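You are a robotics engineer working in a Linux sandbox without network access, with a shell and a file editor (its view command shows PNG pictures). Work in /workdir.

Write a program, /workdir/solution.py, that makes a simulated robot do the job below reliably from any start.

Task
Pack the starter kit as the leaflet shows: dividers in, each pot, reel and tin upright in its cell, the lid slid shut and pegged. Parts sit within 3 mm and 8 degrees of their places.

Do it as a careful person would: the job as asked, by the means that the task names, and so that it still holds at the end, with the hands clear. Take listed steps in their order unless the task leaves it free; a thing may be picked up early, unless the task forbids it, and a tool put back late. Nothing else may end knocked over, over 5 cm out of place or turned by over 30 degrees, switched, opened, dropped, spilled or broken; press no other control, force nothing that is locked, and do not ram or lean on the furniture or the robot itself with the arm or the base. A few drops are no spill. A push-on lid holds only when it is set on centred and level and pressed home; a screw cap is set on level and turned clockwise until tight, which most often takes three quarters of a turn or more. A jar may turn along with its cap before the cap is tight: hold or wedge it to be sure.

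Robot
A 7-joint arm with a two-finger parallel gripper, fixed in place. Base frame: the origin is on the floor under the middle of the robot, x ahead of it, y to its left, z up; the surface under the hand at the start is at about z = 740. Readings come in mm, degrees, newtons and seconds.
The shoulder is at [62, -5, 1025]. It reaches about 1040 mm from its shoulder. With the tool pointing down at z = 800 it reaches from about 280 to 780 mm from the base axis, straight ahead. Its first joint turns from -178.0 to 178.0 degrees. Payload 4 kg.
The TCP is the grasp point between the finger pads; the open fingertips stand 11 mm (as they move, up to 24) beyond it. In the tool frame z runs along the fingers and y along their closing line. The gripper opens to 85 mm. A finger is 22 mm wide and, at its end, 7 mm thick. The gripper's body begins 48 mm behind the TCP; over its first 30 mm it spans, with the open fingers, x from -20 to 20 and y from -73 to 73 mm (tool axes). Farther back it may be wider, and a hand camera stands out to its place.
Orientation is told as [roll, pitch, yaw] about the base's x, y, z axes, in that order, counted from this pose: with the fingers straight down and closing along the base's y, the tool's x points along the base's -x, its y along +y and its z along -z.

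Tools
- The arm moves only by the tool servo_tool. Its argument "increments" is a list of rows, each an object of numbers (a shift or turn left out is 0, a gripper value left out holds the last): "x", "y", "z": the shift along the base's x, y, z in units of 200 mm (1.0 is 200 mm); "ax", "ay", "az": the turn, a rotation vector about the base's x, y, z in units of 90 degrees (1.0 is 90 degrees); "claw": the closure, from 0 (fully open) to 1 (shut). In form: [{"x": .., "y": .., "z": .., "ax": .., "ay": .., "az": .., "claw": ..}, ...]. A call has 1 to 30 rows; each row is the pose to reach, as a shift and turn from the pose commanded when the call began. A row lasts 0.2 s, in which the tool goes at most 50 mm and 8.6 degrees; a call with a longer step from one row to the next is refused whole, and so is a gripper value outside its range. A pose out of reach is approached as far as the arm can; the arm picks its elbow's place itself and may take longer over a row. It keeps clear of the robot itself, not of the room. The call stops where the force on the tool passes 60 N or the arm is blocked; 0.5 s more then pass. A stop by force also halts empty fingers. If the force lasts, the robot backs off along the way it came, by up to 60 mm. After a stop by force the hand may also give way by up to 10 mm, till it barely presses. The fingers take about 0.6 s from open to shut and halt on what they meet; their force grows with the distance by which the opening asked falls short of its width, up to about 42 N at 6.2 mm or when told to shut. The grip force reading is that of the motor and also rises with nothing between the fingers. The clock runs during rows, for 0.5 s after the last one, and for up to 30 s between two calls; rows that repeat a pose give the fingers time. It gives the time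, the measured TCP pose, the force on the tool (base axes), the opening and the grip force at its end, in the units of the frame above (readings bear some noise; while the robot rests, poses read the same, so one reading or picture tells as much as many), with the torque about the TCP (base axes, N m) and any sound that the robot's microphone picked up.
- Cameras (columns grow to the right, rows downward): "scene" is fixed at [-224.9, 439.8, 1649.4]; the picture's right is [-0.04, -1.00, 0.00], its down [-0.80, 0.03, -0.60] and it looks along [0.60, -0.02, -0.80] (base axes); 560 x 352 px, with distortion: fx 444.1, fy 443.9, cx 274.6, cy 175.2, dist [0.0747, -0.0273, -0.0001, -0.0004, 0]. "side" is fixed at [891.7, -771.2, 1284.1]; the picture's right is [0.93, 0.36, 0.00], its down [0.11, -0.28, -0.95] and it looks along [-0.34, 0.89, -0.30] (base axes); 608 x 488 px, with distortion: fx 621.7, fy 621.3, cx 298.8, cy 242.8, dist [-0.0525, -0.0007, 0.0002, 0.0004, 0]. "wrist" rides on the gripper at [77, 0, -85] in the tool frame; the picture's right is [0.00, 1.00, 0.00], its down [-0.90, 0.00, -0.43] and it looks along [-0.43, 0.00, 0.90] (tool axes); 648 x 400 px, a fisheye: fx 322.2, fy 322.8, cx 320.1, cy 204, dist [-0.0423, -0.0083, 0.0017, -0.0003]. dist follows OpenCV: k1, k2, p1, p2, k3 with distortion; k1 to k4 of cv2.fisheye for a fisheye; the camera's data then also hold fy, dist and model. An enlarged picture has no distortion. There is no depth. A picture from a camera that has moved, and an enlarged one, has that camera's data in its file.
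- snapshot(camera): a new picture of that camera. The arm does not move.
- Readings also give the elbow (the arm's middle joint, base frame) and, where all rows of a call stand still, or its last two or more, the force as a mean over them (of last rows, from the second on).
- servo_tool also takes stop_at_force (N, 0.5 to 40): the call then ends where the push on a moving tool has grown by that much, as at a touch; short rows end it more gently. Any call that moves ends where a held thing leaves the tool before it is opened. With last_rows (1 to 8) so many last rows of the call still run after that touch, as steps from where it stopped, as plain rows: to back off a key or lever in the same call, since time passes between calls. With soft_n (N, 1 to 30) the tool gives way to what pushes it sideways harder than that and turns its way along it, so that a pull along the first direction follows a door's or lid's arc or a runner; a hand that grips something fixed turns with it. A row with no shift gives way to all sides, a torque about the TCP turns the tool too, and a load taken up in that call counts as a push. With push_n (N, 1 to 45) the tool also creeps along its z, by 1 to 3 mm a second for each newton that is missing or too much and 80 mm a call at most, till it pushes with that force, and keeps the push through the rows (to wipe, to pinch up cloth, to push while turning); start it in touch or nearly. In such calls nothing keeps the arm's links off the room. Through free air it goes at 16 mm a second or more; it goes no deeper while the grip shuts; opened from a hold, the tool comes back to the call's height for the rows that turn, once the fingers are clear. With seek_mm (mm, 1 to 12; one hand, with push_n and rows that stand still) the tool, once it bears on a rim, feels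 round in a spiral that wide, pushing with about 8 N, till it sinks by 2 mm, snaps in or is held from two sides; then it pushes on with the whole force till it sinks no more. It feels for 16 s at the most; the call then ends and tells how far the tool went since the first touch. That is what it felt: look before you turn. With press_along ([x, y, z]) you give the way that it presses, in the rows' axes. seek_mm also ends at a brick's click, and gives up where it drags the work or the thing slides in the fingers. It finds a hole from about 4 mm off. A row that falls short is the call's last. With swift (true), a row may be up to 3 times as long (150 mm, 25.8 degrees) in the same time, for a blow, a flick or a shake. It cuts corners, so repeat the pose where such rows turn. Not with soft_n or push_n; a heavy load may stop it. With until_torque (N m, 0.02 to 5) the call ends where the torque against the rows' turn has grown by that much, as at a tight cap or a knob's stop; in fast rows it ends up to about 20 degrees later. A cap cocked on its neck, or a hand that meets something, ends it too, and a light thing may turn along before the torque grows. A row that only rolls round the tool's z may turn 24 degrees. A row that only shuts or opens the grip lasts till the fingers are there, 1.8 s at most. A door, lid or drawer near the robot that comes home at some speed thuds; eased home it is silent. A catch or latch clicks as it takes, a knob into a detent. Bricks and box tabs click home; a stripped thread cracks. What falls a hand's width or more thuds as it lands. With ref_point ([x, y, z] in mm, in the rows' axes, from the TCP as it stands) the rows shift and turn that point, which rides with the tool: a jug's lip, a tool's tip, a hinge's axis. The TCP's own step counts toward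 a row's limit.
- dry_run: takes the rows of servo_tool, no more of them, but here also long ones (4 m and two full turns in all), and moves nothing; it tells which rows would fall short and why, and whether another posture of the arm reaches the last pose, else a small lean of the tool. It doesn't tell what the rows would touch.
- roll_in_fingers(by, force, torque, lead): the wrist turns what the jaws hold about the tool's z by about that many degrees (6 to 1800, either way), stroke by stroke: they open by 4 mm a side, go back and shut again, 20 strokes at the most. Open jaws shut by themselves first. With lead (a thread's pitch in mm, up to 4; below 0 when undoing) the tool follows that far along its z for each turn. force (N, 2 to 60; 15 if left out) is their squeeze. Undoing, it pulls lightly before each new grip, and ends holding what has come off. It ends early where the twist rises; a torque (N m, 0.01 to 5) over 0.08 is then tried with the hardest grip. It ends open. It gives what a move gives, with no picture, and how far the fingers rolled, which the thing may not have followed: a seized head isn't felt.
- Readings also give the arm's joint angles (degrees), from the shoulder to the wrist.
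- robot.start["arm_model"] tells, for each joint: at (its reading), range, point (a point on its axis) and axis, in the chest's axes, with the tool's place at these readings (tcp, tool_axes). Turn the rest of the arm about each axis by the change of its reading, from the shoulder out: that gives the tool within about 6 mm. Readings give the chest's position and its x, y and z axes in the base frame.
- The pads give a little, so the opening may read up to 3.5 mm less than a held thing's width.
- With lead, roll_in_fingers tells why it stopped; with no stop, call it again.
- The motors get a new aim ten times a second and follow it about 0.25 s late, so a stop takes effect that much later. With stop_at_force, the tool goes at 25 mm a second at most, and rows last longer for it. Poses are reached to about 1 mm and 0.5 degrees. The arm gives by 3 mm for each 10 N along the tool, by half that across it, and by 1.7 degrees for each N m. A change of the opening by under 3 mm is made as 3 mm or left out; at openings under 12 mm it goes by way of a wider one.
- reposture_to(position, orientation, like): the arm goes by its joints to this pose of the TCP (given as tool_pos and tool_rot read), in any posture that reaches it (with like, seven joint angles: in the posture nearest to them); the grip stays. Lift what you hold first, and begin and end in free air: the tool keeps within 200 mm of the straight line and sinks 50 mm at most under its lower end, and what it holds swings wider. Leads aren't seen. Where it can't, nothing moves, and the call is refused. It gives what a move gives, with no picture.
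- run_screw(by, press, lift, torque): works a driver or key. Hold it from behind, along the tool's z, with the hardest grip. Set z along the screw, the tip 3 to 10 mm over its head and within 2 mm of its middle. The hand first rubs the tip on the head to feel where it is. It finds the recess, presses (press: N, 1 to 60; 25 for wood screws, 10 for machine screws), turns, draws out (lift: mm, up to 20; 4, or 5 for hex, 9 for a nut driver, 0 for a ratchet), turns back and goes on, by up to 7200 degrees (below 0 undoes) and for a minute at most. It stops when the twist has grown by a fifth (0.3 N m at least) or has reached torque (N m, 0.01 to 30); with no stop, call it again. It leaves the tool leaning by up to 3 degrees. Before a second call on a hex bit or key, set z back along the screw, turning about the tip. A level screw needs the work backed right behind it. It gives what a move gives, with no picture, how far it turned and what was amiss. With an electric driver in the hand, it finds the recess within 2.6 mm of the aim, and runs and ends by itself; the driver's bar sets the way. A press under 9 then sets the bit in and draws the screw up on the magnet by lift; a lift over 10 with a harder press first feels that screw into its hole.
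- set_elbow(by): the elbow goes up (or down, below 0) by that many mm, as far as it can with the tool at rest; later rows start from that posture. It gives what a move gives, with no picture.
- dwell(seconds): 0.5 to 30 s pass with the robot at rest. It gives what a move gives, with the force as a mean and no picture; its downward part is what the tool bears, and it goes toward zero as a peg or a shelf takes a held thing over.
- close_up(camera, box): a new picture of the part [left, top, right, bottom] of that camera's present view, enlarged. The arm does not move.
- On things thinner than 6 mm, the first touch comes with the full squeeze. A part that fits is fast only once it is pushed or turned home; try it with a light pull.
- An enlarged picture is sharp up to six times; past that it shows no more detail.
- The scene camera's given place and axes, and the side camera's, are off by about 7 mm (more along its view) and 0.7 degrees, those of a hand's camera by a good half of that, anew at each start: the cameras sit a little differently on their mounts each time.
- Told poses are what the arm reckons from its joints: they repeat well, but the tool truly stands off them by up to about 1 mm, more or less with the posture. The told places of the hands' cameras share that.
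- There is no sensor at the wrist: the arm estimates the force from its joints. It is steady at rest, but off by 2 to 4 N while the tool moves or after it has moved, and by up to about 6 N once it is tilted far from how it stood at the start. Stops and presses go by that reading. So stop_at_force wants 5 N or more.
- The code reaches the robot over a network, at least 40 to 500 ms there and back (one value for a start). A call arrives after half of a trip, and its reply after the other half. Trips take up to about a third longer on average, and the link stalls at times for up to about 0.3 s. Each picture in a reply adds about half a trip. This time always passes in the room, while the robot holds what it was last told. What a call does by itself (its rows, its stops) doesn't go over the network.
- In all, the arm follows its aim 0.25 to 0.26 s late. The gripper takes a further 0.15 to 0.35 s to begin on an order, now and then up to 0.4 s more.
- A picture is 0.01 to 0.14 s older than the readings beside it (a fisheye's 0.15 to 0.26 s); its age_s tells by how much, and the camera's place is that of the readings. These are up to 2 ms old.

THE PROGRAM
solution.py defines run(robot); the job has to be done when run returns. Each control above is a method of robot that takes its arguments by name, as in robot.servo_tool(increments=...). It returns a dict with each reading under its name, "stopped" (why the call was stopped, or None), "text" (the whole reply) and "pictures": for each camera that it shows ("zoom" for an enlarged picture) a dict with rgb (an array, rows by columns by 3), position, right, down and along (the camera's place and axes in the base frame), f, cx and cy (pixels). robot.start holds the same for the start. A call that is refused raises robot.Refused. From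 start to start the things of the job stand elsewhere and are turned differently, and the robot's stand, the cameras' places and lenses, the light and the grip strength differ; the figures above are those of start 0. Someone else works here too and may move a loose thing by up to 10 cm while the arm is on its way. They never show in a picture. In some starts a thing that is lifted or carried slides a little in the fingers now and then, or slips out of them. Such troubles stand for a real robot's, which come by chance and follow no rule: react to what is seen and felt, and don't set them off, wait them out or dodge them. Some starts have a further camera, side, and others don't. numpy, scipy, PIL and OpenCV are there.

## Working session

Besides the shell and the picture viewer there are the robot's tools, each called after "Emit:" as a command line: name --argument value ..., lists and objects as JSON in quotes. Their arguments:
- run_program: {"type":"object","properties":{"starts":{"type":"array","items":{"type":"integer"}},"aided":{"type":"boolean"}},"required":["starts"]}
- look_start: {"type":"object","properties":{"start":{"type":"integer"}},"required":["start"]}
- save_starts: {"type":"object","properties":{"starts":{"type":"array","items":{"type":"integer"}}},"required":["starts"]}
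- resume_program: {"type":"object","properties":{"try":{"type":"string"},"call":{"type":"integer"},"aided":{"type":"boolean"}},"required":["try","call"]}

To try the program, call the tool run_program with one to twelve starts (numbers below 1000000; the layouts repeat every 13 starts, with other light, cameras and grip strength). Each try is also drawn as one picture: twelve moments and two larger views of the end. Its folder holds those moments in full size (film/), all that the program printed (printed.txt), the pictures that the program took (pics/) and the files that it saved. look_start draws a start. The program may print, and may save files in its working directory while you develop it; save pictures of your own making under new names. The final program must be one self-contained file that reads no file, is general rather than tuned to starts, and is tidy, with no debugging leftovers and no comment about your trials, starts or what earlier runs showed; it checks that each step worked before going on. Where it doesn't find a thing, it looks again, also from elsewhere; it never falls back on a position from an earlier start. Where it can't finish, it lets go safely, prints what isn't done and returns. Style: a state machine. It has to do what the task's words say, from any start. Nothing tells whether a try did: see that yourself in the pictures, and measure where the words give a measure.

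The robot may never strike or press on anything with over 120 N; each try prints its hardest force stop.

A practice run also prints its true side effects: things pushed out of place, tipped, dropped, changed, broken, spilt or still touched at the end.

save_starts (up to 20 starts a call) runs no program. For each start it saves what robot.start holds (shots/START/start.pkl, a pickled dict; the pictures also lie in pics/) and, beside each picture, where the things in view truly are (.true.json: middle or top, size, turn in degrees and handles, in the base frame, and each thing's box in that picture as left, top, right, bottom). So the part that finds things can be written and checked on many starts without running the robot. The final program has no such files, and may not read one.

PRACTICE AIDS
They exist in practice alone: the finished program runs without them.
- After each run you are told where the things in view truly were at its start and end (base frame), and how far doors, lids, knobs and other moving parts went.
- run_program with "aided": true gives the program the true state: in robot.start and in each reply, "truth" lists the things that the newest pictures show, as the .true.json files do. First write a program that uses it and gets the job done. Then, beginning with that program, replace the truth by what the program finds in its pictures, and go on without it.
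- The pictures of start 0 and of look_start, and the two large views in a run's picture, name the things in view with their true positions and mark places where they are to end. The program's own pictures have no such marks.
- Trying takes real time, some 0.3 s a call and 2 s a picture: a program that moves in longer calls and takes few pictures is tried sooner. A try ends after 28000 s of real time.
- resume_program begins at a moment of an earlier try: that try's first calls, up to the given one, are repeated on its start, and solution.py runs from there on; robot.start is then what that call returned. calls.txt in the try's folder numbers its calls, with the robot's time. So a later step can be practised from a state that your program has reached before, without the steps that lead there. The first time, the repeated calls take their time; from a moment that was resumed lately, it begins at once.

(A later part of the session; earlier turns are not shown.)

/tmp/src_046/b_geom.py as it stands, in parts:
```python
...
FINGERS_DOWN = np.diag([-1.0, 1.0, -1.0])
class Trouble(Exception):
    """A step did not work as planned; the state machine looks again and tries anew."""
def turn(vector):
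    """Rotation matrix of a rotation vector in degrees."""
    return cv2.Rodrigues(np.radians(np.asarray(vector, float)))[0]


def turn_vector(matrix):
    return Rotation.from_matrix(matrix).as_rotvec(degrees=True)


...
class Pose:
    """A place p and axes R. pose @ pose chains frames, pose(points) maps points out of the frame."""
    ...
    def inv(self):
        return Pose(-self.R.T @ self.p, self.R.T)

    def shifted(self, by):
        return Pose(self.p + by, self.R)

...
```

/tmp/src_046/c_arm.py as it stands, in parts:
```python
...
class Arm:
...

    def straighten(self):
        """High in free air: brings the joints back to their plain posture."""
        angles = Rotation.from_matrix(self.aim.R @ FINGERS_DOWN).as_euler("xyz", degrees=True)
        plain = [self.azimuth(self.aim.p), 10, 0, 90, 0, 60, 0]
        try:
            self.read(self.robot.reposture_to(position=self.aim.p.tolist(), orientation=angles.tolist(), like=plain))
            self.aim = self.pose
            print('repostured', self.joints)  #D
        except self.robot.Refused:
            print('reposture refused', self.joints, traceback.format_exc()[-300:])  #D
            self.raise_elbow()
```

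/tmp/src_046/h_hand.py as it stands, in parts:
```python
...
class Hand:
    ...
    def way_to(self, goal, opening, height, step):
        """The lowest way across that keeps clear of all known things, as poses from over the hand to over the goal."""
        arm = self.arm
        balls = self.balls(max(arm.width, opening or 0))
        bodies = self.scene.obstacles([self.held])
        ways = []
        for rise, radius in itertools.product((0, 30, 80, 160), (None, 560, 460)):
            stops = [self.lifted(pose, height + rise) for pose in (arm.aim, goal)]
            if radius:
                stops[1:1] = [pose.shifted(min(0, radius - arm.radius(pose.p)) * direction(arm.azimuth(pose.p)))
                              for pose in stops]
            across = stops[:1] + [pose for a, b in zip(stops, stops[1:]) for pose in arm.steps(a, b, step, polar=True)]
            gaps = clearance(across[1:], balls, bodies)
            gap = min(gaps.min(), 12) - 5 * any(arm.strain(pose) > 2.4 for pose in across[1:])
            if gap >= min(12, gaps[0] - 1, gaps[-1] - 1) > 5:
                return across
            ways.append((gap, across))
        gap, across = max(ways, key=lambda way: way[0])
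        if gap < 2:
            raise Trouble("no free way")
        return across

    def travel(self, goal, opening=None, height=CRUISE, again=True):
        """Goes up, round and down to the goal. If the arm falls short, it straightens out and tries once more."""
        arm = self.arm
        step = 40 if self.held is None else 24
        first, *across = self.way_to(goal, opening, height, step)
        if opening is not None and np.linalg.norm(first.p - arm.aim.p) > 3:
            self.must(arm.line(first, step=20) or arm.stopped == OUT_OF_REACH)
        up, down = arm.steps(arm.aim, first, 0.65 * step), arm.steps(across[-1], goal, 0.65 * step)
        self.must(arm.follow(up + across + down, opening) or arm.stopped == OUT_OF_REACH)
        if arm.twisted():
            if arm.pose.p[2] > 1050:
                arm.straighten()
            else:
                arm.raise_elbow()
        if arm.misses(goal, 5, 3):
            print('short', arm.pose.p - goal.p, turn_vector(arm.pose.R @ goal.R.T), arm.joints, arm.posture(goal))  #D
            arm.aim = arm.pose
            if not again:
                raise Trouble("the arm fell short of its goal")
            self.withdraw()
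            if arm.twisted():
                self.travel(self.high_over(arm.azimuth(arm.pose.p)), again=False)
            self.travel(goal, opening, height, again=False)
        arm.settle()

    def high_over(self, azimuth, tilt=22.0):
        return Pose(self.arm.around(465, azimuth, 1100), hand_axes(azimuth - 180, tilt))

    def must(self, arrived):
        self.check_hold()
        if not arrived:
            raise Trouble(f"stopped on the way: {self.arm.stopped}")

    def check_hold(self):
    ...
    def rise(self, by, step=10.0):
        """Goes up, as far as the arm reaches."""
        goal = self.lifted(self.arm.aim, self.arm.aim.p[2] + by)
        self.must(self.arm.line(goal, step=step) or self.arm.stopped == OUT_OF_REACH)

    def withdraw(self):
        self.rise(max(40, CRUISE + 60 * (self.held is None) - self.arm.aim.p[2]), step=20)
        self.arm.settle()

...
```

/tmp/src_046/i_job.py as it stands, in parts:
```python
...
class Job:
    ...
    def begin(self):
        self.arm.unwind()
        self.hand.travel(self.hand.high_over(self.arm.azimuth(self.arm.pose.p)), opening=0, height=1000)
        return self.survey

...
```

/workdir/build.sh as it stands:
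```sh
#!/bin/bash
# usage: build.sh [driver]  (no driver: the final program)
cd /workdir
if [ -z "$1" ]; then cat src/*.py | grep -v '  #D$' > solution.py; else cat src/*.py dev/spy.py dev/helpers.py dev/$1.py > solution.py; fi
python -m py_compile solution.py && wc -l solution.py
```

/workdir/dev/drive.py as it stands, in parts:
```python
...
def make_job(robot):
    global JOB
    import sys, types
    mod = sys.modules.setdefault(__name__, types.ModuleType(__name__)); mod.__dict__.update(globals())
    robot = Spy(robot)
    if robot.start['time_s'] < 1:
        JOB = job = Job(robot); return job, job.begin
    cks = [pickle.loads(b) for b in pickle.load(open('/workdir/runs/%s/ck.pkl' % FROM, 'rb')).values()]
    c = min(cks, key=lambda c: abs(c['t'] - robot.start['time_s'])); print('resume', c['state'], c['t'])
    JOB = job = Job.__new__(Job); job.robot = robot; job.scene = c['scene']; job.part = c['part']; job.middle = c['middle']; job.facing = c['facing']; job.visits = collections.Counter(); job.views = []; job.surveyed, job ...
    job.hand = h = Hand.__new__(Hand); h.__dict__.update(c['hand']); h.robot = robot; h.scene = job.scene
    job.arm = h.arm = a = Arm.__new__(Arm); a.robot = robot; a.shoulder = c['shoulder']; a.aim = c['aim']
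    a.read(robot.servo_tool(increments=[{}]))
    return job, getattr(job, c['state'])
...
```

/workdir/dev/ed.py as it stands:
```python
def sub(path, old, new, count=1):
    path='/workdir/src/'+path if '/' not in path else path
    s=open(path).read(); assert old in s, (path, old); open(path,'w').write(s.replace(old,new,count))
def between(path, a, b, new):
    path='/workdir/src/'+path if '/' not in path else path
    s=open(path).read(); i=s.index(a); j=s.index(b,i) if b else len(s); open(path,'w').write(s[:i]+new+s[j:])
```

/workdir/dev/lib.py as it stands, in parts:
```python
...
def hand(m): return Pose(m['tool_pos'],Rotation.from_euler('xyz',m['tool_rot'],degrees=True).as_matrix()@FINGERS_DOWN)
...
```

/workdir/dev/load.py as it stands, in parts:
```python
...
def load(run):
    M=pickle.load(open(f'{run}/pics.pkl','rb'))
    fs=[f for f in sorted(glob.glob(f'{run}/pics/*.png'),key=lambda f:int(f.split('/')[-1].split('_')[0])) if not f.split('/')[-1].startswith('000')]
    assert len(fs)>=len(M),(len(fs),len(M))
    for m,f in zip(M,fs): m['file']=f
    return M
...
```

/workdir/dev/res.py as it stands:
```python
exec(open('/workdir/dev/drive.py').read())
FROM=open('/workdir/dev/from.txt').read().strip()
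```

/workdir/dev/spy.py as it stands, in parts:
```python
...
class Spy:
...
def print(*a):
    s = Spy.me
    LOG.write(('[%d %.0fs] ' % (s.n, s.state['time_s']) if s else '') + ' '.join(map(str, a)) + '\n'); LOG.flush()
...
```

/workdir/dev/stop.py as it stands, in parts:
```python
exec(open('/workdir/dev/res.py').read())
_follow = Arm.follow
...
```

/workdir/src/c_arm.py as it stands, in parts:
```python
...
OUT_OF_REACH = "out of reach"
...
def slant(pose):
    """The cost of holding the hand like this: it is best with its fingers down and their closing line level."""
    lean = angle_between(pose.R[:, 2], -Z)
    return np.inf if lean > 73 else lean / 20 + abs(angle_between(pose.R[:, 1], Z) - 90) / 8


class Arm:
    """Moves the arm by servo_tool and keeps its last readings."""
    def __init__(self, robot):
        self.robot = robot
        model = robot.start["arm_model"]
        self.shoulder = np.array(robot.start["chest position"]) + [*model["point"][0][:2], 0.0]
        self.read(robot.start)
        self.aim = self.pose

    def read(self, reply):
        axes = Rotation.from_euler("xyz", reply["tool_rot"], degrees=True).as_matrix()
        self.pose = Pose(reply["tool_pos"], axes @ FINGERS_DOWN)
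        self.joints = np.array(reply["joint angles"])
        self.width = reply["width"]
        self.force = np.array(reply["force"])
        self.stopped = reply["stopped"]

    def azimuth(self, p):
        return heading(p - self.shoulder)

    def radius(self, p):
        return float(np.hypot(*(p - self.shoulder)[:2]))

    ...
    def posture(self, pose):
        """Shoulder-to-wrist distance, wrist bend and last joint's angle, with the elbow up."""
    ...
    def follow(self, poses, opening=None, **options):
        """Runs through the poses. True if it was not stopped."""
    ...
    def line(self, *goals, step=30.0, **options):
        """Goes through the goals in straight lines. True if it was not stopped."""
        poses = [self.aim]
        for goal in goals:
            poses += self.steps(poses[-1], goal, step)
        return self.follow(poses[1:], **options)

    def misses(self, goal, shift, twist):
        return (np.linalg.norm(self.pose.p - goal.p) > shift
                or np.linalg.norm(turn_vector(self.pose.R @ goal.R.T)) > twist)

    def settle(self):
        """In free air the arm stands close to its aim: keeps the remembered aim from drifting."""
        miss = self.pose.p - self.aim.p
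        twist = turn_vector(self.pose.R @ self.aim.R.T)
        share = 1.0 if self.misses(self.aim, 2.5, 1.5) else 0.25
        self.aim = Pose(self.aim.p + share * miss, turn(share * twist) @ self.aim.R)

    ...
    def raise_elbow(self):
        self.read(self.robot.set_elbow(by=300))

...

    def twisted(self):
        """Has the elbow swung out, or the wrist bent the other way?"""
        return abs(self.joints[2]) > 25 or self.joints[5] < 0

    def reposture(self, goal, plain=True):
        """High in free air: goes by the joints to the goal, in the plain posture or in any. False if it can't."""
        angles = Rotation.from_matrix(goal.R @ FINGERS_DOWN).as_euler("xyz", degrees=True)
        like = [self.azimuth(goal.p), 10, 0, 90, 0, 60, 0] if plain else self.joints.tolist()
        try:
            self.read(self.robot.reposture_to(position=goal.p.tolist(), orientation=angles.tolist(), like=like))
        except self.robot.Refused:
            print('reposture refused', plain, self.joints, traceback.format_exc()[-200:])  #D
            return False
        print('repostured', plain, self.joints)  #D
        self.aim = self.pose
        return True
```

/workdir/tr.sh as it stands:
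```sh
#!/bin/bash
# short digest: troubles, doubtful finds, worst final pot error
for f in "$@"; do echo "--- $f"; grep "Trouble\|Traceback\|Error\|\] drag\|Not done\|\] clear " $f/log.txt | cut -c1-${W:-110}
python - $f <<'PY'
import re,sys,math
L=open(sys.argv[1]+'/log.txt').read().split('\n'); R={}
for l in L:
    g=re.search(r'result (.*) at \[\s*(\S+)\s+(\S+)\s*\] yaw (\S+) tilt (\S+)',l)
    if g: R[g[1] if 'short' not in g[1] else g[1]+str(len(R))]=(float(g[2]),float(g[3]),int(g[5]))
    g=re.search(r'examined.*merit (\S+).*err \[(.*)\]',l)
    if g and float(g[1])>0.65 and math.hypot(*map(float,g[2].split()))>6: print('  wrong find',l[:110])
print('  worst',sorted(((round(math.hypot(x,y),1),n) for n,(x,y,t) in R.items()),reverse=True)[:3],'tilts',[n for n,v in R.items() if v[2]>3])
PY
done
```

```bash
cd /workdir; python - <<'E'
exec(open('dev/ed.py').read())
sub('h_hand.py','''        arm = self.arm
        step = 40 if self.held is None else 24
''','''        arm = self.arm
        if arm.flipped():
            self.straighten()
        step = 40 if self.held is None else 24
''')
between('h_hand.py','        if arm.twisted():\n            if arm.pose.p[2] > 1050','        arm.settle()','''        if arm.twisted() and not (arm.pose.p[2] > 1050 and arm.reposture(arm.aim)):
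            arm.raise_elbow()
        if arm.misses(goal, 5, 3):
            print('short', arm.pose.p - goal.p, turn_vector(arm.pose.R @ goal.R.T), arm.joints, arm.posture(goal))  #D
            arm.aim = arm.pose
            if not again:
                raise Trouble("the arm fell short of its goal")
            self.withdraw()
            if arm.twisted():
                self.straighten()
            self.travel(goal, opening, height, again=False)
''')
sub('h_hand.py','''    def high_over(self''','''    def straighten(self):
        """Rises into free air and brings the joints back to their plain posture.
        A flipped wrist only comes round with the hand tilted out, nearly along the forearm."""
        arm = self.arm
        self.rise(max(0, 1020 - arm.aim.p[2]), step=20)
        goals = [self.high_over(arm.azimuth(arm.pose.p), tilt) for tilt in (22, 35, 48)]
        if arm.pose.p[2] > 960 and not any(map(arm.reposture, goals)):
            arm.reposture(goals[-1], plain=False)
            any(map(arm.reposture, goals[::-1]))
        self.check_hold()

    def high_over(self''')
sub('c_arm.py','''    def twisted(self):
        """Has the elbow swung out, or the wrist bent the other way?"""
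        return abs(self.joints[2]) > 25 or self.joints[5] < 0
''','''    def flipped(self):
        """Is the wrist bent the other way?"""
        return self.joints[5] < 0

    def twisted(self):
        """Has the elbow swung out, or the wrist flipped?"""
        return abs(self.joints[2]) > 25 or self.flipped()
''')
E
cat > dev/flip.py <<'E'
exec(open('/workdir/dev/drive.py').read())
def run(robot):
    job, state = make_job(robot); arm, hand = job.arm, job.hand
    m = robot.start['arm_model']; chest = np.array(robot.start['chest position'])
    def fk(q):
        T = Pose()
        for a, at, p, ax in zip(q, m['at'], m['point'], m['axis']):
            R = turn((a - at) * np.array(ax)); T = T @ Pose(np.array(p) - R @ p, R)
        return (T @ Pose(m['tcp'], np.array(m['tool_axes']).T)).shifted(chest)
    print('fk', fk(arm.joints).p, arm.pose.p, turn_vector(fk(arm.joints).R @ arm.pose.R.T))
    job.begin()
    rng = np.random.default_rng(int(arm.shoulder[0] * 1000))
    def glide(q):
        q0 = arm.joints.copy(); n = int(np.abs(q - q0).max() / 2.0) + 2
        off = fk(q0).inv() @ arm.aim
        ps = [fk(q0 + s * (q - q0)) @ off for s in np.linspace(0, 1, n)[1:]]
        if min(p.p[2] for p in ps) < 900: return False
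        return arm.follow(ps)
    for k in range(14):
        while True:
            s = rng.choice([-1, 1])
            q = np.array([job.facing + rng.uniform(-30, 30), rng.uniform(15, 60), 0, rng.uniform(50, 125), s * rng.uniform(60, 173), -rng.uniform(15, 95), rng.uniform(-173, 173)])
            P = fk(q)
            if 905 < P.p[2] < 960 and 380 < arm.radius(P.p) < 700 and slant(P) < np.inf: break
        hand.travel(hand.high_over(job.facing), height=1000)
        j1 = arm.joints[0]
        ok = glide(np.array([j1, 0, 0, 115, 0, 25, 0.])) and glide(np.array([j1, 0, 0, 115, 0, -25, 0.])) and glide(np.array([j1, 0, 0, 115, q[4], -25, q[6]])) and glide(q)
        print('--', k, ok, q, arm.joints, arm.pose.p)
        arm.aim = arm.pose
        if arm.flipped():
            hand.straighten()
            print('   =>', 'FLIPPED' if arm.flipped() else 'ok', arm.joints)
            if arm.flipped(): return
E
./build.sh flip
```

```text
2662 solution.py
```

Emit:
run_program --starts '[4207]' --aided true

```text
start 4207: the program ran to its end; ended at 621 s after 126 calls; force stops 0; side effects: none; picture: runs/047_start4207/film.png
truly, at the start (base frame, mm): kit box middle [423.0, 307.0, 771.0], turned 46.0 degrees; long divider middle [704.0, 77.0, 759.0], turned -30.0 degrees; short divider middle [650.0, -16.0, 759.0], turned -30.0 degrees; short divider middle [668.0, 15.0, 759.0], turned -30.0 degrees; short divider middle [686.0, 46.0, 759.0], turned -30.0 degrees; red bead pot middle [464.0, 587.0, 760.0], turned -116.0 degrees; yellow bead pot middle [392.0, 566.0, 760.0], turned -140.0 degrees; green bead pot middle [477.0, 683.0, 760.0], turned -41.0 degrees; purple bead pot middle [567.0, 508.0, 760.0], turned -1.0 degrees; pink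 bead pot middle [595.0, 282.0, 760.0], turned 22.0 degrees; white thread reel middle [258.0, 521.0, 760.0], turned -145.0 degrees; blue thread reel middle [414.0, 473.0, 760.0], turned -39.0 degrees; clasp tin middle [503.0, 486.0, 759.0], turned -46.0 degrees; sliding lid middle [872.0, 141.0, 752.0], turned -48.0 degrees; locking peg middle [521.0, 112.0, 756.0], turned -114.0 degrees
truly, at the end (base frame, mm): kit box middle [423.0, 307.0, 771.0], turned 46.0 degrees; long divider middle [704.0, 77.0, 759.0], turned -30.0 degrees; short divider middle [650.0, -16.0, 759.0], turned -30.0 degrees; short divider middle [668.0, 15.0, 759.0], turned -30.0 degrees; short divider middle [686.0, 46.0, 759.0], turned -30.0 degrees; red bead pot middle [464.0, 587.0, 760.0], turned -116.0 degrees; yellow bead pot middle [392.0, 566.0, 760.0], turned -140.0 degrees; green bead pot middle [477.0, 683.0, 760.0], turned -41.0 degrees; purple bead pot middle [567.0, 508.0, 760.0], turned -1.0 degrees; pink bead pot middle [595.0, 282.0, 760.0], turned 22.0 degrees; white thread reel middle [258.0, 521.0, 760.0], turned -145.0 degrees; blue thread reel middle [414.0, 473.0, 760.0], turned -39.0 degrees; clasp tin middle [503.0, 486.0, 759.0], turned -46.0 degrees; sliding lid middle [872.0, 141.0, 752.0], turned -48.0 degrees; locking peg middle [521.0, 112.0, 756.0], turned -114.0 degrees
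```

```bash
cd /workdir; cut -c1-260 runs/047*/log.txt | grep -v '^$' | head -90
```

```text
[0 0s] fk [ 134.7  350.4 1101.7] [ 134.5  350.6 1101.6] [ 0.   0.1 -0.1]
[9 40s] -- 0 True [ 61.6  18.    0.  115.5 160.2 -41.3   8.2] [ 66.4  18.    5.8 115.6 157.9 -42.1  10.4] [185.1 380.1 908.5]
[11 53s] repostured True [71.9  5.3  0.6 95.1 -0.4 57.4  0.4]
[11 53s]    => ok [71.9  5.3  0.6 95.1 -0.4 57.4  0.4]
[17 83s] -- 1 True [ 62.1  38.9   0.   90.9 110.7 -42.4  22.2] [ 61.5  38.9  -0.9  90.5 112.  -42.3  21.3] [183.2 651.6 949.3]
[19 92s] repostured True [74.5  5.4 -5.3 95.   1.  57.3 -0.8]
[19 92s]    => ok [74.5  5.4 -5.3 95.   1.  57.3 -0.8]
[26 124s] -- 2 True [  24.9   31.8    0.    98.6 -127.9  -16.1   13.9] [  28.9   32.     6.    98.7 -135.9  -13.9   20.6] [682.2 214.2 944.7]
[28 134s] repostured True [16.9  5.4 -2.1 95.1  0.1 57.4  0.2]
[28 134s]    => ok [16.9  5.4 -2.1 95.1  0.1 57.4  0.2]
[35 170s] -- 3 True [ 37.7  40.7   0.   69.7 160.9 -76.5  34.4] [ 38.9  40.3   2.6  70.4 159.1 -76.3  35.6] [424.6 406.9 943. ]
[37 182s] repostured True [44.9  5.5 -3.6 94.8  0.7 57.7 -0.6]
[37 182s]    => ok [44.9  5.5 -3.6 94.8  0.7 57.7 -0.6]
[44 212s] -- 4 True [ 60.2  28.3   0.  102.9 130.4 -37.9  20.6] [ 52.7  28.9 -10.8 102.9 137.3 -33.9  15.2] [201.  539.9 934.2]
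[46 223s] repostured True [72.2  5.6 -3.4 94.8  0.6 57.7 -0.3]
[46 223s]    => ok [72.2  5.6 -3.4 94.8  0.6 57.7 -0.3]
[53 256s] -- 5 True [  48.7   35.6    0.   108.1 -122.4  -76.4  -52.8] [  55.1   35.6    9.4  108.2 -125.4  -72.1  -49.8] [478.7  92.4 960.1]
[55 266s] repostured True [13.2  5.2  1.4 95.2 -0.7 57.3  1. ]
[55 266s]    => ok [13.2  5.2  1.4 95.2 -0.7 57.3  1. ]
[62 298s] -- 6 True [  60.5   19.9    0.   118.4 -113.3  -36.1  130.8] [  43.6   21.6  -21.8  118.1 -107.1  -43.5  126.2] [433.1 323.  950.4]
[64 308s] repostured True [37.   5.6 -4.  94.8  0.4 57.6 -0.2]
[64 308s]    => ok [37.   5.6 -4.  94.8  0.4 57.6 -0.2]
[71 344s] -- 7 True [ 60.4  40.1   0.  118.1 -78.5 -58.1 172.5] [ 58.4  40.5  -2.9 118.1 -78.  -60.  172.5] [528.1 305.5 920.7]
[73 359s] repostured True [36.6  5.5  3.8 94.7 -0.4 58.1  0.4]
[73 359s]    => ok [36.6  5.5  3.8 94.7 -0.4 58.1  0.4]
[80 392s] -- 8 True [ 35.7  43.    0.  110.1 124.1 -80.  -18.1] [ 30.9  43.5  -6.9 109.6 126.7 -76.7 -20.9] [157.5 381.2 926.9]
[82 403s] repostured True [71.6  5.4 -4.5 95.   0.7 57.3 -0.7]
[82 403s]    => ok [71.6  5.4 -4.5 95.   0.7 57.3 -0.7]
[89 435s] -- 9 True [ 61.4  25.3   0.  105.5 144.1 -39.9  42.3] [ 59.6  25.3  -2.7 105.6 146.1 -38.8  40.6] [193.2 488.1 922.2]
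[91 446s] repostured True [65.7  5.7 -9.6 94.8  1.1 57.4 -0.8]
[91 446s]    => ok [65.7  5.7 -9.6 94.8  1.1 57.4 -0.8]
[97 475s] -- 10 True [ 56.9  40.9   0.  102.4 104.3 -60.  -48.9] [ 52.6  41.1  -6.8 102.3 107.  -55.8 -50.3] [115.6 564.3 926.9]
[99 485s] repostured True [80.6  5.5 -4.1 94.9  0.6 57.5 -0.6]
[99 485s]    => ok [80.6  5.5 -4.1 94.9  0.6 57.5 -0.6]
[106 515s] -- 11 True [  50.8   19.7    0.   124.3 -100.   -28.9  122.8] [  54.    19.7    3.8  124.4 -100.6  -27.7  123.3] [466.6 269.2 931.7]
[108 527s] repostured True [31.7  5.4 -1.5 95.1 -0.1 57.3  0.4]
[108 527s]    => ok [31.7  5.4 -1.5 95.1 -0.1 57.3  0.4]
[115 562s] -- 12 True [  42.6   30.7    0.    93.4 -168.8  -22.4   25.8] [  33.8   31.7  -13.5   92.9 -151.5  -24.7   11.5] [550.9 422.5 954.1]
[117 573s] repostured True [41.6  5.2  1.4 95.3 -0.5 57.2  0.5]
[117 573s]    => ok [41.6  5.2  1.4 95.3 -0.5 57.2  0.5]
[124 608s] -- 13 True [  52.5   29.7    0.    89.8  161.7  -75.9 -139.4] [  49.4   29.9   -5.    89.6  164.3  -75.4 -142.1] [232.8 379.7 950.2]
[126 621s] repostured True [61.9  5.4 -3.7 95.1  0.3 57.3  0. ]
[126 621s]    => ok [61.9  5.4 -3.7 95.1  0.3 57.3  0. ]
```

```bash
cd /workdir; ./build.sh res
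```

```text
2631 solution.py
```

Emit:
resume_program --try "045_start4207" --call 240 --aided true

```text
start 4207: the program ran to its end; ended at 969 s after 221 calls; force stops 0; side effects: none; picture: runs/048_start4207/film.png
truly, at the start (base frame, mm): kit box middle [423.0, 307.0, 771.0], turned 46.0 degrees; long divider middle [704.0, 77.0, 759.0], turned -30.0 degrees; short divider middle [650.0, -16.0, 759.0], turned -30.0 degrees; short divider middle [668.0, 15.0, 759.0], turned -30.0 degrees; short divider middle [686.0, 46.0, 759.0], turned -30.0 degrees; red bead pot middle [464.0, 587.0, 760.0], turned -116.0 degrees; yellow bead pot middle [392.0, 566.0, 760.0], turned -140.0 degrees; green bead pot middle [477.0, 683.0, 760.0], turned -41.0 degrees; purple bead pot middle [567.0, 508.0, 760.0], turned -1.0 degrees; pink bead pot middle [595.0, 282.0, 760.0], turned 22.0 degrees; white thread reel middle [258.0, 521.0, 760.0], turned -145.0 degrees; blue thread reel middle [414.0, 473.0, 760.0], turned -39.0 degrees; clasp tin middle [503.0, 486.0, 759.0], turned -46.0 degrees; sliding lid middle [872.0, 141.0, 752.0], turned -48.0 degrees; locking peg middle [521.0, 112.0, 756.0], turned -114.0 degrees
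truly, at the end (base frame, mm): kit box middle [442.0, 363.0, 771.0], turned -14.0 degrees; long divider middle [435.0, 364.0, 762.0], turned -14.0 degrees; short divider middle [487.0, 351.0, 762.0], turned -104.0 degrees; short divider middle [435.0, 364.0, 762.0], turned 76.0 degrees; short divider middle [383.0, 377.0, 762.0], turned 76.0 degrees; red bead pot middle [364.0, 409.0, 768.0], turned -102.0 degrees; yellow bead pot middle [416.0, 396.0, 768.0], turned -159.0 degrees; green bead pot middle [468.0, 382.0, 768.0], turned 166.0 degrees; purple bead pot middle [520.0, 372.0, 768.0], turned -47.0 degrees; pink bead pot middle [351.0, 358.0, 768.0], turned 22.0 degrees; white thread reel middle [402.0, 345.0, 768.0], turned -171.0 degrees; blue thread reel middle [455.0, 332.0, 768.0], turned -93.0 degrees; clasp tin middle [507.0, 319.0, 767.0], turned 134.0 degrees; sliding lid middle [444.0, 362.0, 804.0], turned -14.0 degrees; locking peg middle [549.0, 335.0, 796.0], turned -171.0 degrees; peg block middle [481.0, 184.0, 751.0], turned -45.0 degrees
packed 14 troubles 0
peak MB 390
```

```bash
cd /workdir; ./tr.sh runs/048*; grep -n "repostur\|short " runs/048*/log.txt | grep -v "divider" | cut -c1-200; ./build.sh; awk 'length>120' solution.py | wc -l; grep -n "#" solution.py | grep -v "^[0-9]*:# ----" | head -60; grep -n "print(" solution.py; python -m pyflakes solution.py 2>&1 | head; grep -n "open(\|pickle\|truth\|Spy" solution.py; head -20 solution.py
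```

```text
--- runs/048_start4207
  worst [(2.2, 'green pot'), (1.3, 'yellow pot'), (1.3, 'blue reel')] tilts []
9:[10 552s] reposture refused True [ 29.2  27.8 -13.  123.2  84.4 -57.1  59.5]  67, in call
16:[10 552s] reposture refused True [ 29.2  27.8 -13.  123.2  84.4 -57.1  59.5]  67, in call
23:[10 552s] reposture refused True [ 29.2  27.8 -13.  123.2  84.4 -57.1  59.5]  67, in call
30:[10 552s] reposture refused False [ 29.2  27.8 -13.  123.2  84.4 -57.1  59.5]  67, in call
37:[10 552s] reposture refused True [ 29.2  27.8 -13.  123.2  84.4 -57.1  59.5]  67, in call
44:[10 552s] reposture refused True [ 29.2  27.8 -13.  123.2  84.4 -57.1  59.5]  67, in call
51:[11 561s] repostured True [65.5  5.5 -5.8 94.9  0.8 57.6 -0.2]
2503 solution.py
0
384:# Colours as the logarithms of red / green and blue / green, counted from grey.
506:# What changes from the inner side of an edge to its outer side, as weights of red, green and blue.
675:# A way to hold a part: the hand's pose in the part's frame, the width that it grips, its opening before,
676:# how much higher it may stay, and how the part moves as the fingers shut.
679:# A way to put a part down: its pose over a spot of the table, and that of the hand which takes it up next.
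765:             (6, 90, 0), (6, -90, 0), (10, 180, 0))  # cost, tilt of the hand, offset along the pads
1317:        self.turns = np.degrees(1 / np.sqrt(spread.sum() - spread))  # about each axis: what moves its ends by 1 mm
1370:            if self.mirrors:  # where it mirrors the table it has no colour of its own
1491:            return rim - 0.65 * middle  # the cap is wider than the beads
1773:            except Exception as trouble:  # a failed check, a refused call or anything unforeseen
1777:    # ---- beginning, trouble and end
1807:    # ---- looking
1911:    # ---- the order of the work
1951:    # ---- parts that lie the wrong way, or in the wrong place
2102:    # ---- dividers
2196:    # ---- pots, reels and the tin
2311:    # ---- the lid
2466:    # ---- the peg
922:def footprint(bulk, pose=Pose()):
1774:                print(f"Trouble: {trouble}.")
1800:            print(f"The hand could not be drawn back: {trouble}.")
1801:        print("Not done: " + ", ".join(part.name for part in self.scene.parts if not part.packed) + ".")
1805:        print("The kit is packed, shut and pegged.")
2040:            foot = footprint(shape.bulk, rest.pose)
2331:        foot = footprint([Box.OUTSIDE])
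python3.13: No module named pyflakes
"""Packs the starter kit: dividers, pots, reels and tin, sliding lid and locking peg.

The job runs as a state machine (class Job). Everything is found with the hand camera,
by fitting edge models of the parts to its pictures. Lengths are in mm, angles in degrees.
"""
import collections
import itertools

import cv2
import numpy as np
from scipy.ndimage import gaussian_filter1d, maximum_filter
from scipy.spatial.transform import Rotation


# ---------------------------------------------------------------- geometry

X, Y, Z = np.eye(3)
FINGERS_DOWN = np.diag([-1.0, 1.0, -1.0])
```

```bash
cd /workdir; sed -n 1,52p runs/048*/log.txt | cut -c1-250 | grep -v "^ *\^\|^$"; sed -n 1,14p runs/048*/joints.txt; grep -n "reposture" runs/048*/calls.txt
```

```text
[0 530s] resume lift 529.8
[1 531s] == lift short divider
[3 534s] measure short divider 0.99 [0.4 0.  0.5] true [257.0, 521.0, 782.0] yaw 20.0 tilt 90; mine [257.9 518.5 782. ] [0.34, -0.94, 0.0]
[3 534s] lift 22.2 lean 70 4 30.0 [-35.    0.   33.9] [0.0, 0.0, -1.0]
[6 542s] measure short divider 0.75 [0.1 0.  1.1] true [257.0, 521.0, 782.0] yaw 20.0 tilt 90; mine [258.1 517.4 782. ] [0.32, -0.95, 0.0]
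[8 546s] take short divider 4.1 [0.5 0.2 0.3]
[9 547s] == put_aside short divider
[9 547s] aside [306.7 497.2 740. ] [0.0, 0.0, 1.0] lean 0
[10 552s] reposture refused True [ 29.2  27.8 -13.  123.2  84.4 -57.1  59.5]  67, in call
    return self._answer()
           ~~~~~~~~~~~~^^
Refused: it found no way there; nothing moved
[10 552s] reposture refused True [ 29.2  27.8 -13.  123.2  84.4 -57.1  59.5]  67, in call
    return self._answer()
           ~~~~~~~~~~~~^^
Refused: it found no way there; nothing moved
[10 552s] reposture refused True [ 29.2  27.8 -13.  123.2  84.4 -57.1  59.5]  67, in call
    return self._answer()
           ~~~~~~~~~~~~^^
Refused: it found no way there; nothing moved
[10 552s] reposture refused False [ 29.2  27.8 -13.  123.2  84.4 -57.1  59.5]  67, in call
    return self._answer()
           ~~~~~~~~~~~~^^
Refused: it found no way there; nothing moved
[10 552s] reposture refused True [ 29.2  27.8 -13.  123.2  84.4 -57.1  59.5]  67, in call
    return self._answer()
           ~~~~~~~~~~~~^^
Refused: it found no way there; nothing moved
[10 552s] reposture refused True [ 29.2  27.8 -13.  123.2  84.4 -57.1  59.5]  67, in call
    return self._answer()
           ~~~~~~~~~~~~^^
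Refused: it found no way there; nothing moved
[11 561s] repostured True [65.5  5.5 -5.8 94.9  0.8 57.6 -0.2]
[15 571s] == choose short divider
1 servo_tool [58, 47, -20, 78, 17, 58, 118] [257, 521, 839] [0, 0, 20]
2 servo_tool [52, 47, -19, 64, 5, 75, 113] [296, 521, 904] [0, 10, 0]
4 servo_tool [-7, 90, -61, 123, 41, -10, 152] [240, 466, 803] [70, 0, 20]
5 set_elbow [30, 62, -6, 124, 74, -66, 98] [240, 466, 803] [70, 0, 20]
7 servo_tool [32, 64, -8, 122, 70, -65, 99] [230, 492, 793] [70, 0, 20]
8 servo_tool [32, 64, -8, 122, 70, -65, 99] [230, 492, 794] [70, 0, 20]
9 servo_tool [32, 61, -9, 123, 70, -64, 97] [230, 492, 814] [70, 0, 20]
10 servo_tool [29, 28, -13, 123, 84, -57, 60] [230, 492, 1020] [70, 0, 20]
11 reposture_to [66, 6, -6, 95, 1, 58, 0] [212, 439, 1100] [0, 22, -109]
12 servo_tool [64, 52, 1, 72, -1, 55, -3] [324, 528, 792] [0, 0, -120]
13 servo_tool [64, 54, 1, 73, -1, 53, -3] [324, 529, 776] [0, 0, -120]
14 servo_tool [64, 54, 1, 73, -1, 53, -3] [324, 528, 776] [0, 0, -120]
15 servo_tool [64, 51, 1, 72, -1, 57, -3] [324, 528, 808] [0, 0, -120]
16 servo_tool [64, 47, 1, 69, -1, 64, -3] [324, 528, 866] [0, 0, -120]
12:12 20.5 s reposture_to
126:126 260.6 s reposture_to
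159:159 356.3 s reposture_to
168:168 368.2 s reposture_to
214:214 466.8 s reposture_to
251:251 561.3 s reposture_to
```

```bash
cd /workdir; python - <<'E'
exec(open('dev/ed.py').read())
sub('h_hand.py','''        """Rises into free air and brings the joints back to their plain posture.
        A flipped wrist only comes round with the hand tilted out, nearly along the forearm."""
''','''        """Rises into free air and brings the joints back to their plain posture.
        If the arm finds no way, it first goes in that direction as far as it can in the posture that it has."""
''')
sub('h_hand.py','''            arm.reposture(goals[-1], plain=False)
            any(map(arm.reposture, goals[::-1]))
''','''            self.must(arm.line(goals[0], step=20) or arm.stopped == OUT_OF_REACH)
            any(map(arm.reposture, 2 * goals))
''')
between('c_arm.py','    def reposture(self',None,'''    def reposture(self, goal):
        """High in free air: goes by the joints to the goal, in the plain posture. False if the arm finds no way."""
        angles = Rotation.from_matrix(goal.R @ FINGERS_DOWN).as_euler("xyz", degrees=True)
        plain = [self.azimuth(goal.p), 10, 0, 90, 0, 60, 0]
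        try:
            self.read(self.robot.reposture_to(position=goal.p.tolist(), orientation=angles.tolist(), like=plain))
        except self.robot.Refused:
            print('reposture refused', self.joints)  #D
            return False
        print('repostured', self.joints)  #D
        self.aim = self.pose
        return True
''')
E
cat > dev/flip2.py <<'E'
exec(open('/workdir/dev/res.py').read())
_rep = Arm.reposture; N = [0]
def rep(self, goal):
    N[0] += 1
    return N[0] > 3 and _rep(self, goal)
Arm.reposture = rep
_follow = Arm.follow
def follow(self, poses, opening=None, **options):
    if Spy.me.n > 22: raise SystemExit
    return _follow(self, poses, opening, **options)
Arm.follow = follow
_run = run
def run(robot):
    try: _run(robot)
    except SystemExit: pass
E
./build.sh flip2
```

```text
2644 solution.py
```

Emit:
resume_program --try "045_start4207" --call 240 --aided true

```text
start 4207: the program ran to its end; ended at 577 s after 52 calls; force stops 0; side effects: kb cross1 is still touched; picture: runs/049_start4207/film.png
truly, at the start (base frame, mm): kit box middle [423.0, 307.0, 771.0], turned 46.0 degrees; long divider middle [704.0, 77.0, 759.0], turned -30.0 degrees; short divider middle [650.0, -16.0, 759.0], turned -30.0 degrees; short divider middle [668.0, 15.0, 759.0], turned -30.0 degrees; short divider middle [686.0, 46.0, 759.0], turned -30.0 degrees; red bead pot middle [464.0, 587.0, 760.0], turned -116.0 degrees; yellow bead pot middle [392.0, 566.0, 760.0], turned -140.0 degrees; green bead pot middle [477.0, 683.0, 760.0], turned -41.0 degrees; purple bead pot middle [567.0, 508.0, 760.0], turned -1.0 degrees; pink bead pot middle [595.0, 282.0, 760.0], turned 22.0 degrees; white thread reel middle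 [258.0, 521.0, 760.0], turned -145.0 degrees; blue thread reel middle [414.0, 473.0, 760.0], turned -39.0 degrees; clasp tin middle [503.0, 486.0, 759.0], turned -46.0 degrees; sliding lid middle [872.0, 141.0, 752.0], turned -48.0 degrees; locking peg middle [521.0, 112.0, 756.0], turned -114.0 degrees
truly, at the end (base frame, mm): kit box middle [441.0, 361.0, 771.0], turned -15.0 degrees; long divider middle [435.0, 363.0, 762.0], turned -15.0 degrees; short divider middle [205.0, 434.0, 1110.0], turned -119.0 degrees; short divider middle [435.0, 363.0, 762.0], turned 75.0 degrees; short divider middle [383.0, 376.0, 762.0], turned 75.0 degrees; red bead pot middle [464.0, 587.0, 760.0], turned -116.0 degrees; yellow bead pot middle [392.0, 566.0, 760.0], turned -140.0 degrees; green bead pot middle [477.0, 683.0, 760.0], turned -41.0 degrees; purple bead pot middle [567.0, 508.0, 760.0], turned -1.0 degrees; pink bead pot middle [595.0, 282.0, 760.0], turned 22.0 degrees; white thread reel middle [258.0, 521.0, 760.0], turned -145.0 degrees; blue thread reel middle [414.0, 473.0, 760.0], turned -39.0 degrees; clasp tin middle [503.0, 486.0, 759.0], turned -46.0 degrees; sliding lid middle [872.0, 141.0, 752.0], turned -48.0 degrees; locking peg middle [521.0, 112.0, 756.0], turned -114.0 degrees
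```

```bash
cd /workdir; cut -c1-200 runs/049*/log.txt | sed -n 6,22p; sed -n 7,20p runs/049*/joints.txt
```

```text
[8 546s] take short divider 4.1 [ 0.4  0.2 -0.4]
[9 547s] == put_aside short divider
[9 547s] aside [306.7 497.2 740. ] [0.0, 0.0, 1.0] lean 0
[12 559s] reach , approached as far as the arm can: row 16 (row 16: joint 5, 7 at its end (1 is at the shoulder); short by 3.0 mm and 7.0 degrees)
[12 559s] reposture refused [ 81.3   4.6  13.3  97.1 175.2 -55.  175.1]
[12 559s] reposture refused [ 81.3   4.6  13.3  97.1 175.2 -55.  175.1]
[12 559s] reposture refused [ 81.3   4.6  13.3  97.1 175.2 -55.  175.1]
[12 559s] reposture refused [ 81.3   4.6  13.3  97.1 175.2 -55.  175.1]
[12 559s] reposture refused [ 81.3   4.6  13.3  97.1 175.2 -55.  175.1]
[12 559s] reposture refused [ 81.3   4.6  13.3  97.1 175.2 -55.  175.1]
[13 562s] reach h, approached as far as the arm can: row 3 (row 3: joint 5, 7 at its end (1 is at the shoulder); short by 11.0 mm and 1.0 degrees)
[13 562s] reposture refused [ 74.4   7.6   6.6  96.  175.3 -55.  175.3]
[14 563s] short [-106.   -79.4  287. ] [21.2 -5.5  1.2] [ 74.4   7.5   6.6  96.  175.3 -55.  175.3] (np.float64(596.7127970511651), 55.576103044792944, np.float64(-3.274198303000322))
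[16 565s] reposture refused [ 74.2   6.6   6.3  89.6 175.8 -62.3 174.6]
[16 565s] reposture refused [ 74.2   6.6   6.3  89.6 175.8 -62.3 174.6]
[16 565s] reposture refused [ 74.2   6.6   6.3  89.6 175.8 -62.3 174.6]
[17 566s] reach h, approached as far as the arm can: row 2 (row 2: joint 5, 7 at its end (1 is at the shoulder); short by 10.0 mm and 4.0 degrees)
9 servo_tool [32, 61, -10, 123, 70, -63, 97] [230, 492, 814] [70, 0, 20]
10 servo_tool [28, 28, -14, 123, 86, -57, 59] [231, 492, 1020] [70, 0, 20]
11 servo_tool [37, 8, -16, 112, 132, -39, 118] [222, 465, 1061] [-30, -32, 148]
12 servo_tool [81, 5, 13, 97, 175, -55, 175] [213, 442, 1097] [-6, 23, -120]
13 servo_tool [74, 8, 7, 96, 175, -55, 175] [219, 448, 1080] [-6, 21, -120]
14 set_elbow [74, 8, 7, 96, 175, -55, 175] [218, 448, 1081] [-6, 21, -120]
15 servo_tool [74, 7, 6, 90, 176, -62, 175] [219, 448, 1121] [-6, 21, -120]
16 servo_tool [74, 7, 6, 90, 176, -62, 175] [219, 448, 1121] [-6, 21, -120]
17 servo_tool [74, 7, 6, 90, 176, -62, 175] [216, 449, 1119] [-6, 21, -119]
18 servo_tool [74, 7, 6, 90, 176, -62, 175] [216, 449, 1119] [-6, 21, -119]
19 servo_tool [74, 6, 6, 90, 176, -62, 175] [215, 449, 1120] [-6, 21, -119]
20 servo_tool [74, 9, 6, 90, 175, -61, 176] [220, 456, 1102] [-6, 20, -119]
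21 set_elbow [74, 9, 6, 90, 175, -61, 176] [220, 456, 1102] [-6, 20, -119]
22 servo_tool [73, 8, 6, 83, 175, -68, 175] [220, 455, 1143] [-6, 20, -119]
```

```bash
cd /workdir; cp /tmp/src_046/c_arm.py /tmp/src_046/h_hand.py src/; python - <<'E'
exec(open('dev/ed.py').read())
sub('c_arm.py','''        model = robot.start["arm_model"]
        self.shoulder = np.array(robot.start["chest position"]) + [*model["point"][0][:2], 0.0]
''','''        self.model = robot.start["arm_model"]
        self.chest = Pose(robot.start["chest position"], np.transpose(robot.start["chest axes"]))
        self.shoulder = self.chest.p + [*self.model["point"][0][:2], 0.0]
''')
sub('c_arm.py','''    def twisted(self):
        """Has the elbow swung out, or the wrist bent the other way?"""
        return abs(self.joints[2]) > 25 or self.joints[5] < 0
''','''    def forward(self, joints):
        """The hand's pose at these joint angles."""
        model, chain = self.model, self.chest
        for angle, point, axis in zip(joints - model["at"], np.array(model["point"]), np.array(model["axis"])):
            chain = chain @ Pose(point, turn(angle * axis)) @ Pose(-point)
        return chain @ Pose(model["tcp"], np.transpose(model["tool_axes"]))

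    def glide(self, joints):
        """Leads the hand the way that it goes when the joints turn evenly to these angles. True if not stopped."""
        offset = self.forward(self.joints).inv() @ self.aim
        path = np.linspace(self.joints, joints, 2 + int(np.abs(joints - self.joints).max() / 2))
        return self.follow([self.forward(angles) @ offset for angles in path[1:]])

    def flipped(self):
        """Is the wrist bent the other way?"""
        return self.joints[5] < 0

    def twisted(self):
        """Has the elbow swung out, or the wrist flipped?"""
        return abs(self.joints[2]) > 25 or self.flipped()
''')
sub('h_hand.py','''        arm = self.arm
        step = 40 if self.held is None else 24
''','''        arm = self.arm
        if arm.flipped():
            self.unflip()
        step = 40 if self.held is None else 24
''')
sub('h_hand.py','''    def high_over(self''','''    def unflip(self):
        """Rises into free air and brings a flipped wrist round, with the hand nearly in line with the forearm."""
        arm = self.arm
        self.rise(max(0, 1000 - arm.aim.p[2]), step=20)
        base, roll, spin = arm.joints[[0, 4, 6]].clip(-165, 165)
        for wrist in ((roll, -25, spin), (0, -25, 0), (0, 30, 0)):
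            self.must(arm.glide([base, 10, 0, 115, *wrist]) or arm.stopped == OUT_OF_REACH)
            print('glided', arm.joints, arm.pose.p)  #D
        arm.settle()

    def high_over(self''')
sub('/workdir/dev/drive.py',"a.shoulder = c['shoulder'];","a.shoulder = c['shoulder']; a.model = pickle.load(open('/workdir/shots/0/start.pkl', 'rb'))['arm_model']; a.chest = Pose(robot.start['chest position'], np.transpose(robot.start['chest axes']));")
sub('/workdir/dev/flip.py','hand.straighten()','hand.unflip()')
sub('/workdir/dev/flip.py','rng.uniform(60, 173)','rng.uniform(20, 178)')
sub('/workdir/dev/flip.py','rng.uniform(-173, 173)','rng.choice([s * 178, -s * 178, rng.uniform(-173, 173)])')
sub('/workdir/dev/flip.py','905 < P.p[2] < 960','905 < P.p[2] < 930')
E
python - <<'E'
import pickle,glob,numpy as np
for f in sorted(glob.glob('/workdir/shots/*/start.pkl'))[:6]:
    s=pickle.load(open(f,'rb')); print(s['chest position'], np.round(s['chest axes'],3).tolist())
E
./build.sh flip
```

```text
[-0.0, -0.2, 1024.8] [[1.0, 0.0, 0.0], [0.0, 1.0, 0.0], [0.0, 0.0, 1.0]]
[0.0, 0.1, 1024.8] [[1.0, 0.0, 0.0], [0.0, 1.0, 0.0], [0.0, 0.0, 1.0]]
[-0.0, 0.1, 1024.8] [[1.0, 0.0, 0.0], [0.0, 1.0, 0.0], [0.0, 0.0, 1.0]]
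[-0.1, 0.2, 1024.9] [[1.0, 0.0, 0.0], [0.0, 1.0, 0.0], [0.0, 0.0, 1.0]]
[0.0, 0.1, 1024.9] [[1.0, 0.0, 0.0], [0.0, 1.0, 0.0], [0.0, 0.0, 1.0]]
[0.2, 0.0, 1024.9] [[1.0, 0.0, 0.0], [0.0, 1.0, 0.0], [0.0, 0.0, 1.0]]
2677 solution.py
```

Emit:
run_program --starts '[4207]' --aided true

```text
start 4207: the program ran to its end; ended at 934 s after 187 calls; force stops 0; side effects: none; picture: runs/050_start4207/film.png
truly, at the start (base frame, mm): kit box middle [423.0, 307.0, 771.0], turned 46.0 degrees; long divider middle [704.0, 77.0, 759.0], turned -30.0 degrees; short divider middle [650.0, -16.0, 759.0], turned -30.0 degrees; short divider middle [668.0, 15.0, 759.0], turned -30.0 degrees; short divider middle [686.0, 46.0, 759.0], turned -30.0 degrees; red bead pot middle [464.0, 587.0, 760.0], turned -116.0 degrees; yellow bead pot middle [392.0, 566.0, 760.0], turned -140.0 degrees; green bead pot middle [477.0, 683.0, 760.0], turned -41.0 degrees; purple bead pot middle [567.0, 508.0, 760.0], turned -1.0 degrees; pink bead pot middle [595.0, 282.0, 760.0], turned 22.0 degrees; white thread reel middle [258.0, 521.0, 760.0], turned -145.0 degrees; blue thread reel middle [414.0, 473.0, 760.0], turned -39.0 degrees; clasp tin middle [503.0, 486.0, 759.0], turned -46.0 degrees; sliding lid middle [872.0, 141.0, 752.0], turned -48.0 degrees; locking peg middle [521.0, 112.0, 756.0], turned -114.0 degrees
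truly, at the end (base frame, mm): kit box middle [423.0, 307.0, 771.0], turned 46.0 degrees; long divider middle [704.0, 77.0, 759.0], turned -30.0 degrees; short divider middle [650.0, -16.0, 759.0], turned -30.0 degrees; short divider middle [668.0, 15.0, 759.0], turned -30.0 degrees; short divider middle [686.0, 46.0, 759.0], turned -30.0 degrees; red bead pot middle [464.0, 587.0, 760.0], turned -116.0 degrees; yellow bead pot middle [392.0, 566.0, 760.0], turned -140.0 degrees; green bead pot middle [477.0, 683.0, 760.0], turned -41.0 degrees; purple bead pot middle [567.0, 508.0, 760.0], turned -1.0 degrees; pink bead pot middle [595.0, 282.0, 760.0], turned 22.0 degrees; white thread reel middle [258.0, 521.0, 760.0], turned -145.0 degrees; blue thread reel middle [414.0, 473.0, 760.0], turned -39.0 degrees; clasp tin middle [503.0, 486.0, 759.0], turned -46.0 degrees; sliding lid middle [872.0, 141.0, 752.0], turned -48.0 degrees; locking peg middle [521.0, 112.0, 756.0], turned -114.0 degrees; peg block middle [481.0, 184.0, 751.0], turned -45.0 degrees
```

```bash
cd /workdir; cut -c1-170 runs/050*/log.txt | grep -v "glided" | head -60; awk '{print}' runs/050*/joints.txt | python -c "
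import sys,re
zs=[int(re.findall(r'\[([^\]]*)\]',l)[1].split(',')[2]) for l in sys.stdin]; print(min(zs),max(zs))"
```

```text
[0 0s] fk [ 134.7  350.4 1101.7] [ 134.5  350.6 1101.6] [ 0.   0.1 -0.1]
[9 39s] -- 0 True [  28.8   29.7    0.   103.2 -134.1  -20.1   92.6] [  36.    29.7   10.9  103.4 -150.8  -16.7  107.4] [624.2 223.4 924.7]
[15 67s]    => ok [ 28.5   9.9  -1.8 115.3   0.4  29.4  -0.5]
[23 107s] -- 1 True [  35.3   51.1    0.    54.  -164.7  -83.2 -178. ] [  41.8   51.6   15.2   54.  -175.6  -82.4 -172.3] [587.4 276.8 911.2]
[30 143s]    => ok [ 37.4  10.1  -2.1 114.8   1.2  30.   -1.2]
[37 178s] -- 2 True [ 24.6  37.2   0.   85.2 161.8 -30.4  47.5] [ 29.6  37.3   8.4  85.3 152.4 -31.8  54.7] [646.3 321.5 922.6]
[43 207s]    => ok [ 32.    9.9  -0.1 115.2  -0.3  29.8   0.3]
[49 239s] reach ach, approached as far as the arm can: row 30 (row 30: joint 7 at its end (1 is at the shoulder); short by 4.0 mm and 3.0 degrees)
[49 239s] -- 3 False [ 48.2  32.1   0.   86.2 173.4 -60.1 178. ] [ 29.5   0.4  -5.9 114.5 171.5 -25.3 176.5] [ 444.   297.5 1076.4]
[55 267s]    => ok [ 32.7   9.9   3.6 114.9  -1.4  30.4   1.2]
[61 297s] -- 4 True [ 54.4  46.1   0.  106.  110.9 -74.9  -5.1] [ 44.6  47.2 -14.6 105.8 117.  -65.9  -9.2] [ 62.7 483.2 917.5]
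[66 324s]    => ok [ 38.9  10.2  -6.  114.8   2.1  30.1  -1.8]
[73 361s] -- 5 True [ 24.1  38.9   0.   96.8 106.8 -40.2 178. ] [  3.9  43.9 -32.7  96.4 132.8 -23.4 162. ] [535.9 423.6 916.8]
[79 390s]    => ok [ 10.7   9.8   3.6 115.3  -1.5  29.6   1.3]
[85 422s] -- 6 True [  26.3   50.2    0.    97.3 -114.9  -82.2  121.1] [  31.3   50.1    7.9   97.7 -118.5  -77.4  123.7] [546.7 -68.7 924.1]
[91 452s]    => ok [ 36.8   9.8   6.  115.2  -2.5  29.9   2.6]
[99 492s] -- 7 True [  11.6   44.9    0.    85.6 -152.5  -90.7 -178. ] [  34.2   50.1   40.    86.6 -172.8  -83.7 -155.9] [437.  -66.6 910.6]
[106 529s]    => ok [ 34.8   9.9  -1.2 115.1   1.3  29.8  -1.1]
[113 563s] -- 8 True [  59.    39.3    0.   116.7  103.8  -68.1 -150.5] [  46.7   41.1  -17.5  115.7  109.7  -57.9 -154.7] [ 16.  468.7 930. ]
[119 594s]    => ok [ 45.1  10.   -1.4 115.    0.7  30.1  -0.8]
[126 629s] -- 9 True [  11.8   42.8    0.    74.7  155.3  -42.2 -158.6] [  19.3   43.1   14.1   75.   141.9  -46.  -150.3] [708.4 224.2 913.7]
[132 660s]    => ok [ 18.1   9.9  -2.9 115.2   1.5  29.8  -1.5]
[139 699s] -- 10 True [  47.8   46.3    0.   102.7 -117.5  -75.1 -178. ] [  58.4   46.8   15.8  103.3 -124.5  -66.2 -172.7] [517.5 112.  907.1]
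[145 732s]    => ok [ 55.6  10.1  -3.8 115.    1.8  29.8  -1.8]
[152 765s] reach each, approached as far as the arm can: row 1 (row 1: joint 7 at its end (1 is at the shoulder); short by 21.0 mm and 2.0 degrees)
[152 765s] -- 11 False [  66.5   26.9    0.   110.7 -133.2  -46.2 -178. ] [  38.2    0.    -3.4  114.7 -135.5  -24.5 -175.1] [ 495.1  266.6 1113.9]
[158 792s]    => ok [ 35.1  10.   -3.5 115.1   1.6  29.9  -1.4]
[165 825s] reach each, approached as far as the arm can: row 1 (row 1: joint 7 at its end (1 is at the shoulder); short by 21.0 mm and 4.0 degrees)
[165 825s] -- 12 False [  51.7   34.2    0.   107.5  123.5  -61.7 -178. ] [  28.4    0.4   -5.8  115.2  120.8  -25.1 -174.7] [ 416.6  380.1 1127.5]
[171 852s]    => ok [ 26.9   9.9  -1.8 115.2   1.1  29.7  -1.5]
[179 898s] -- 13 True [  50.    25.5    0.   106.7 -156.3  -26.1  178. ] [   9.4   43.   -65.3  105.2 -106.7  -54.7  139.6] [446.5 376.2 914.9]
[187 934s]    => ok [ 34.2  10.2  33.3 116.5 -13.3  29.9  13. ]
907 1315
```

```bash
cd /workdir; cat dev/resd.py; echo 4 > dev/until.txt; ./build.sh resd
```

```text
exec(open('/workdir/dev/res.py').read())
_choose = Job.choose
def choose(self):
    if sum(p.packed for p in self.scene.parts) >= int(open('/workdir/dev/until.txt').read()): return None
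    return _choose(self)
Job.choose = choose
2650 solution.py
```

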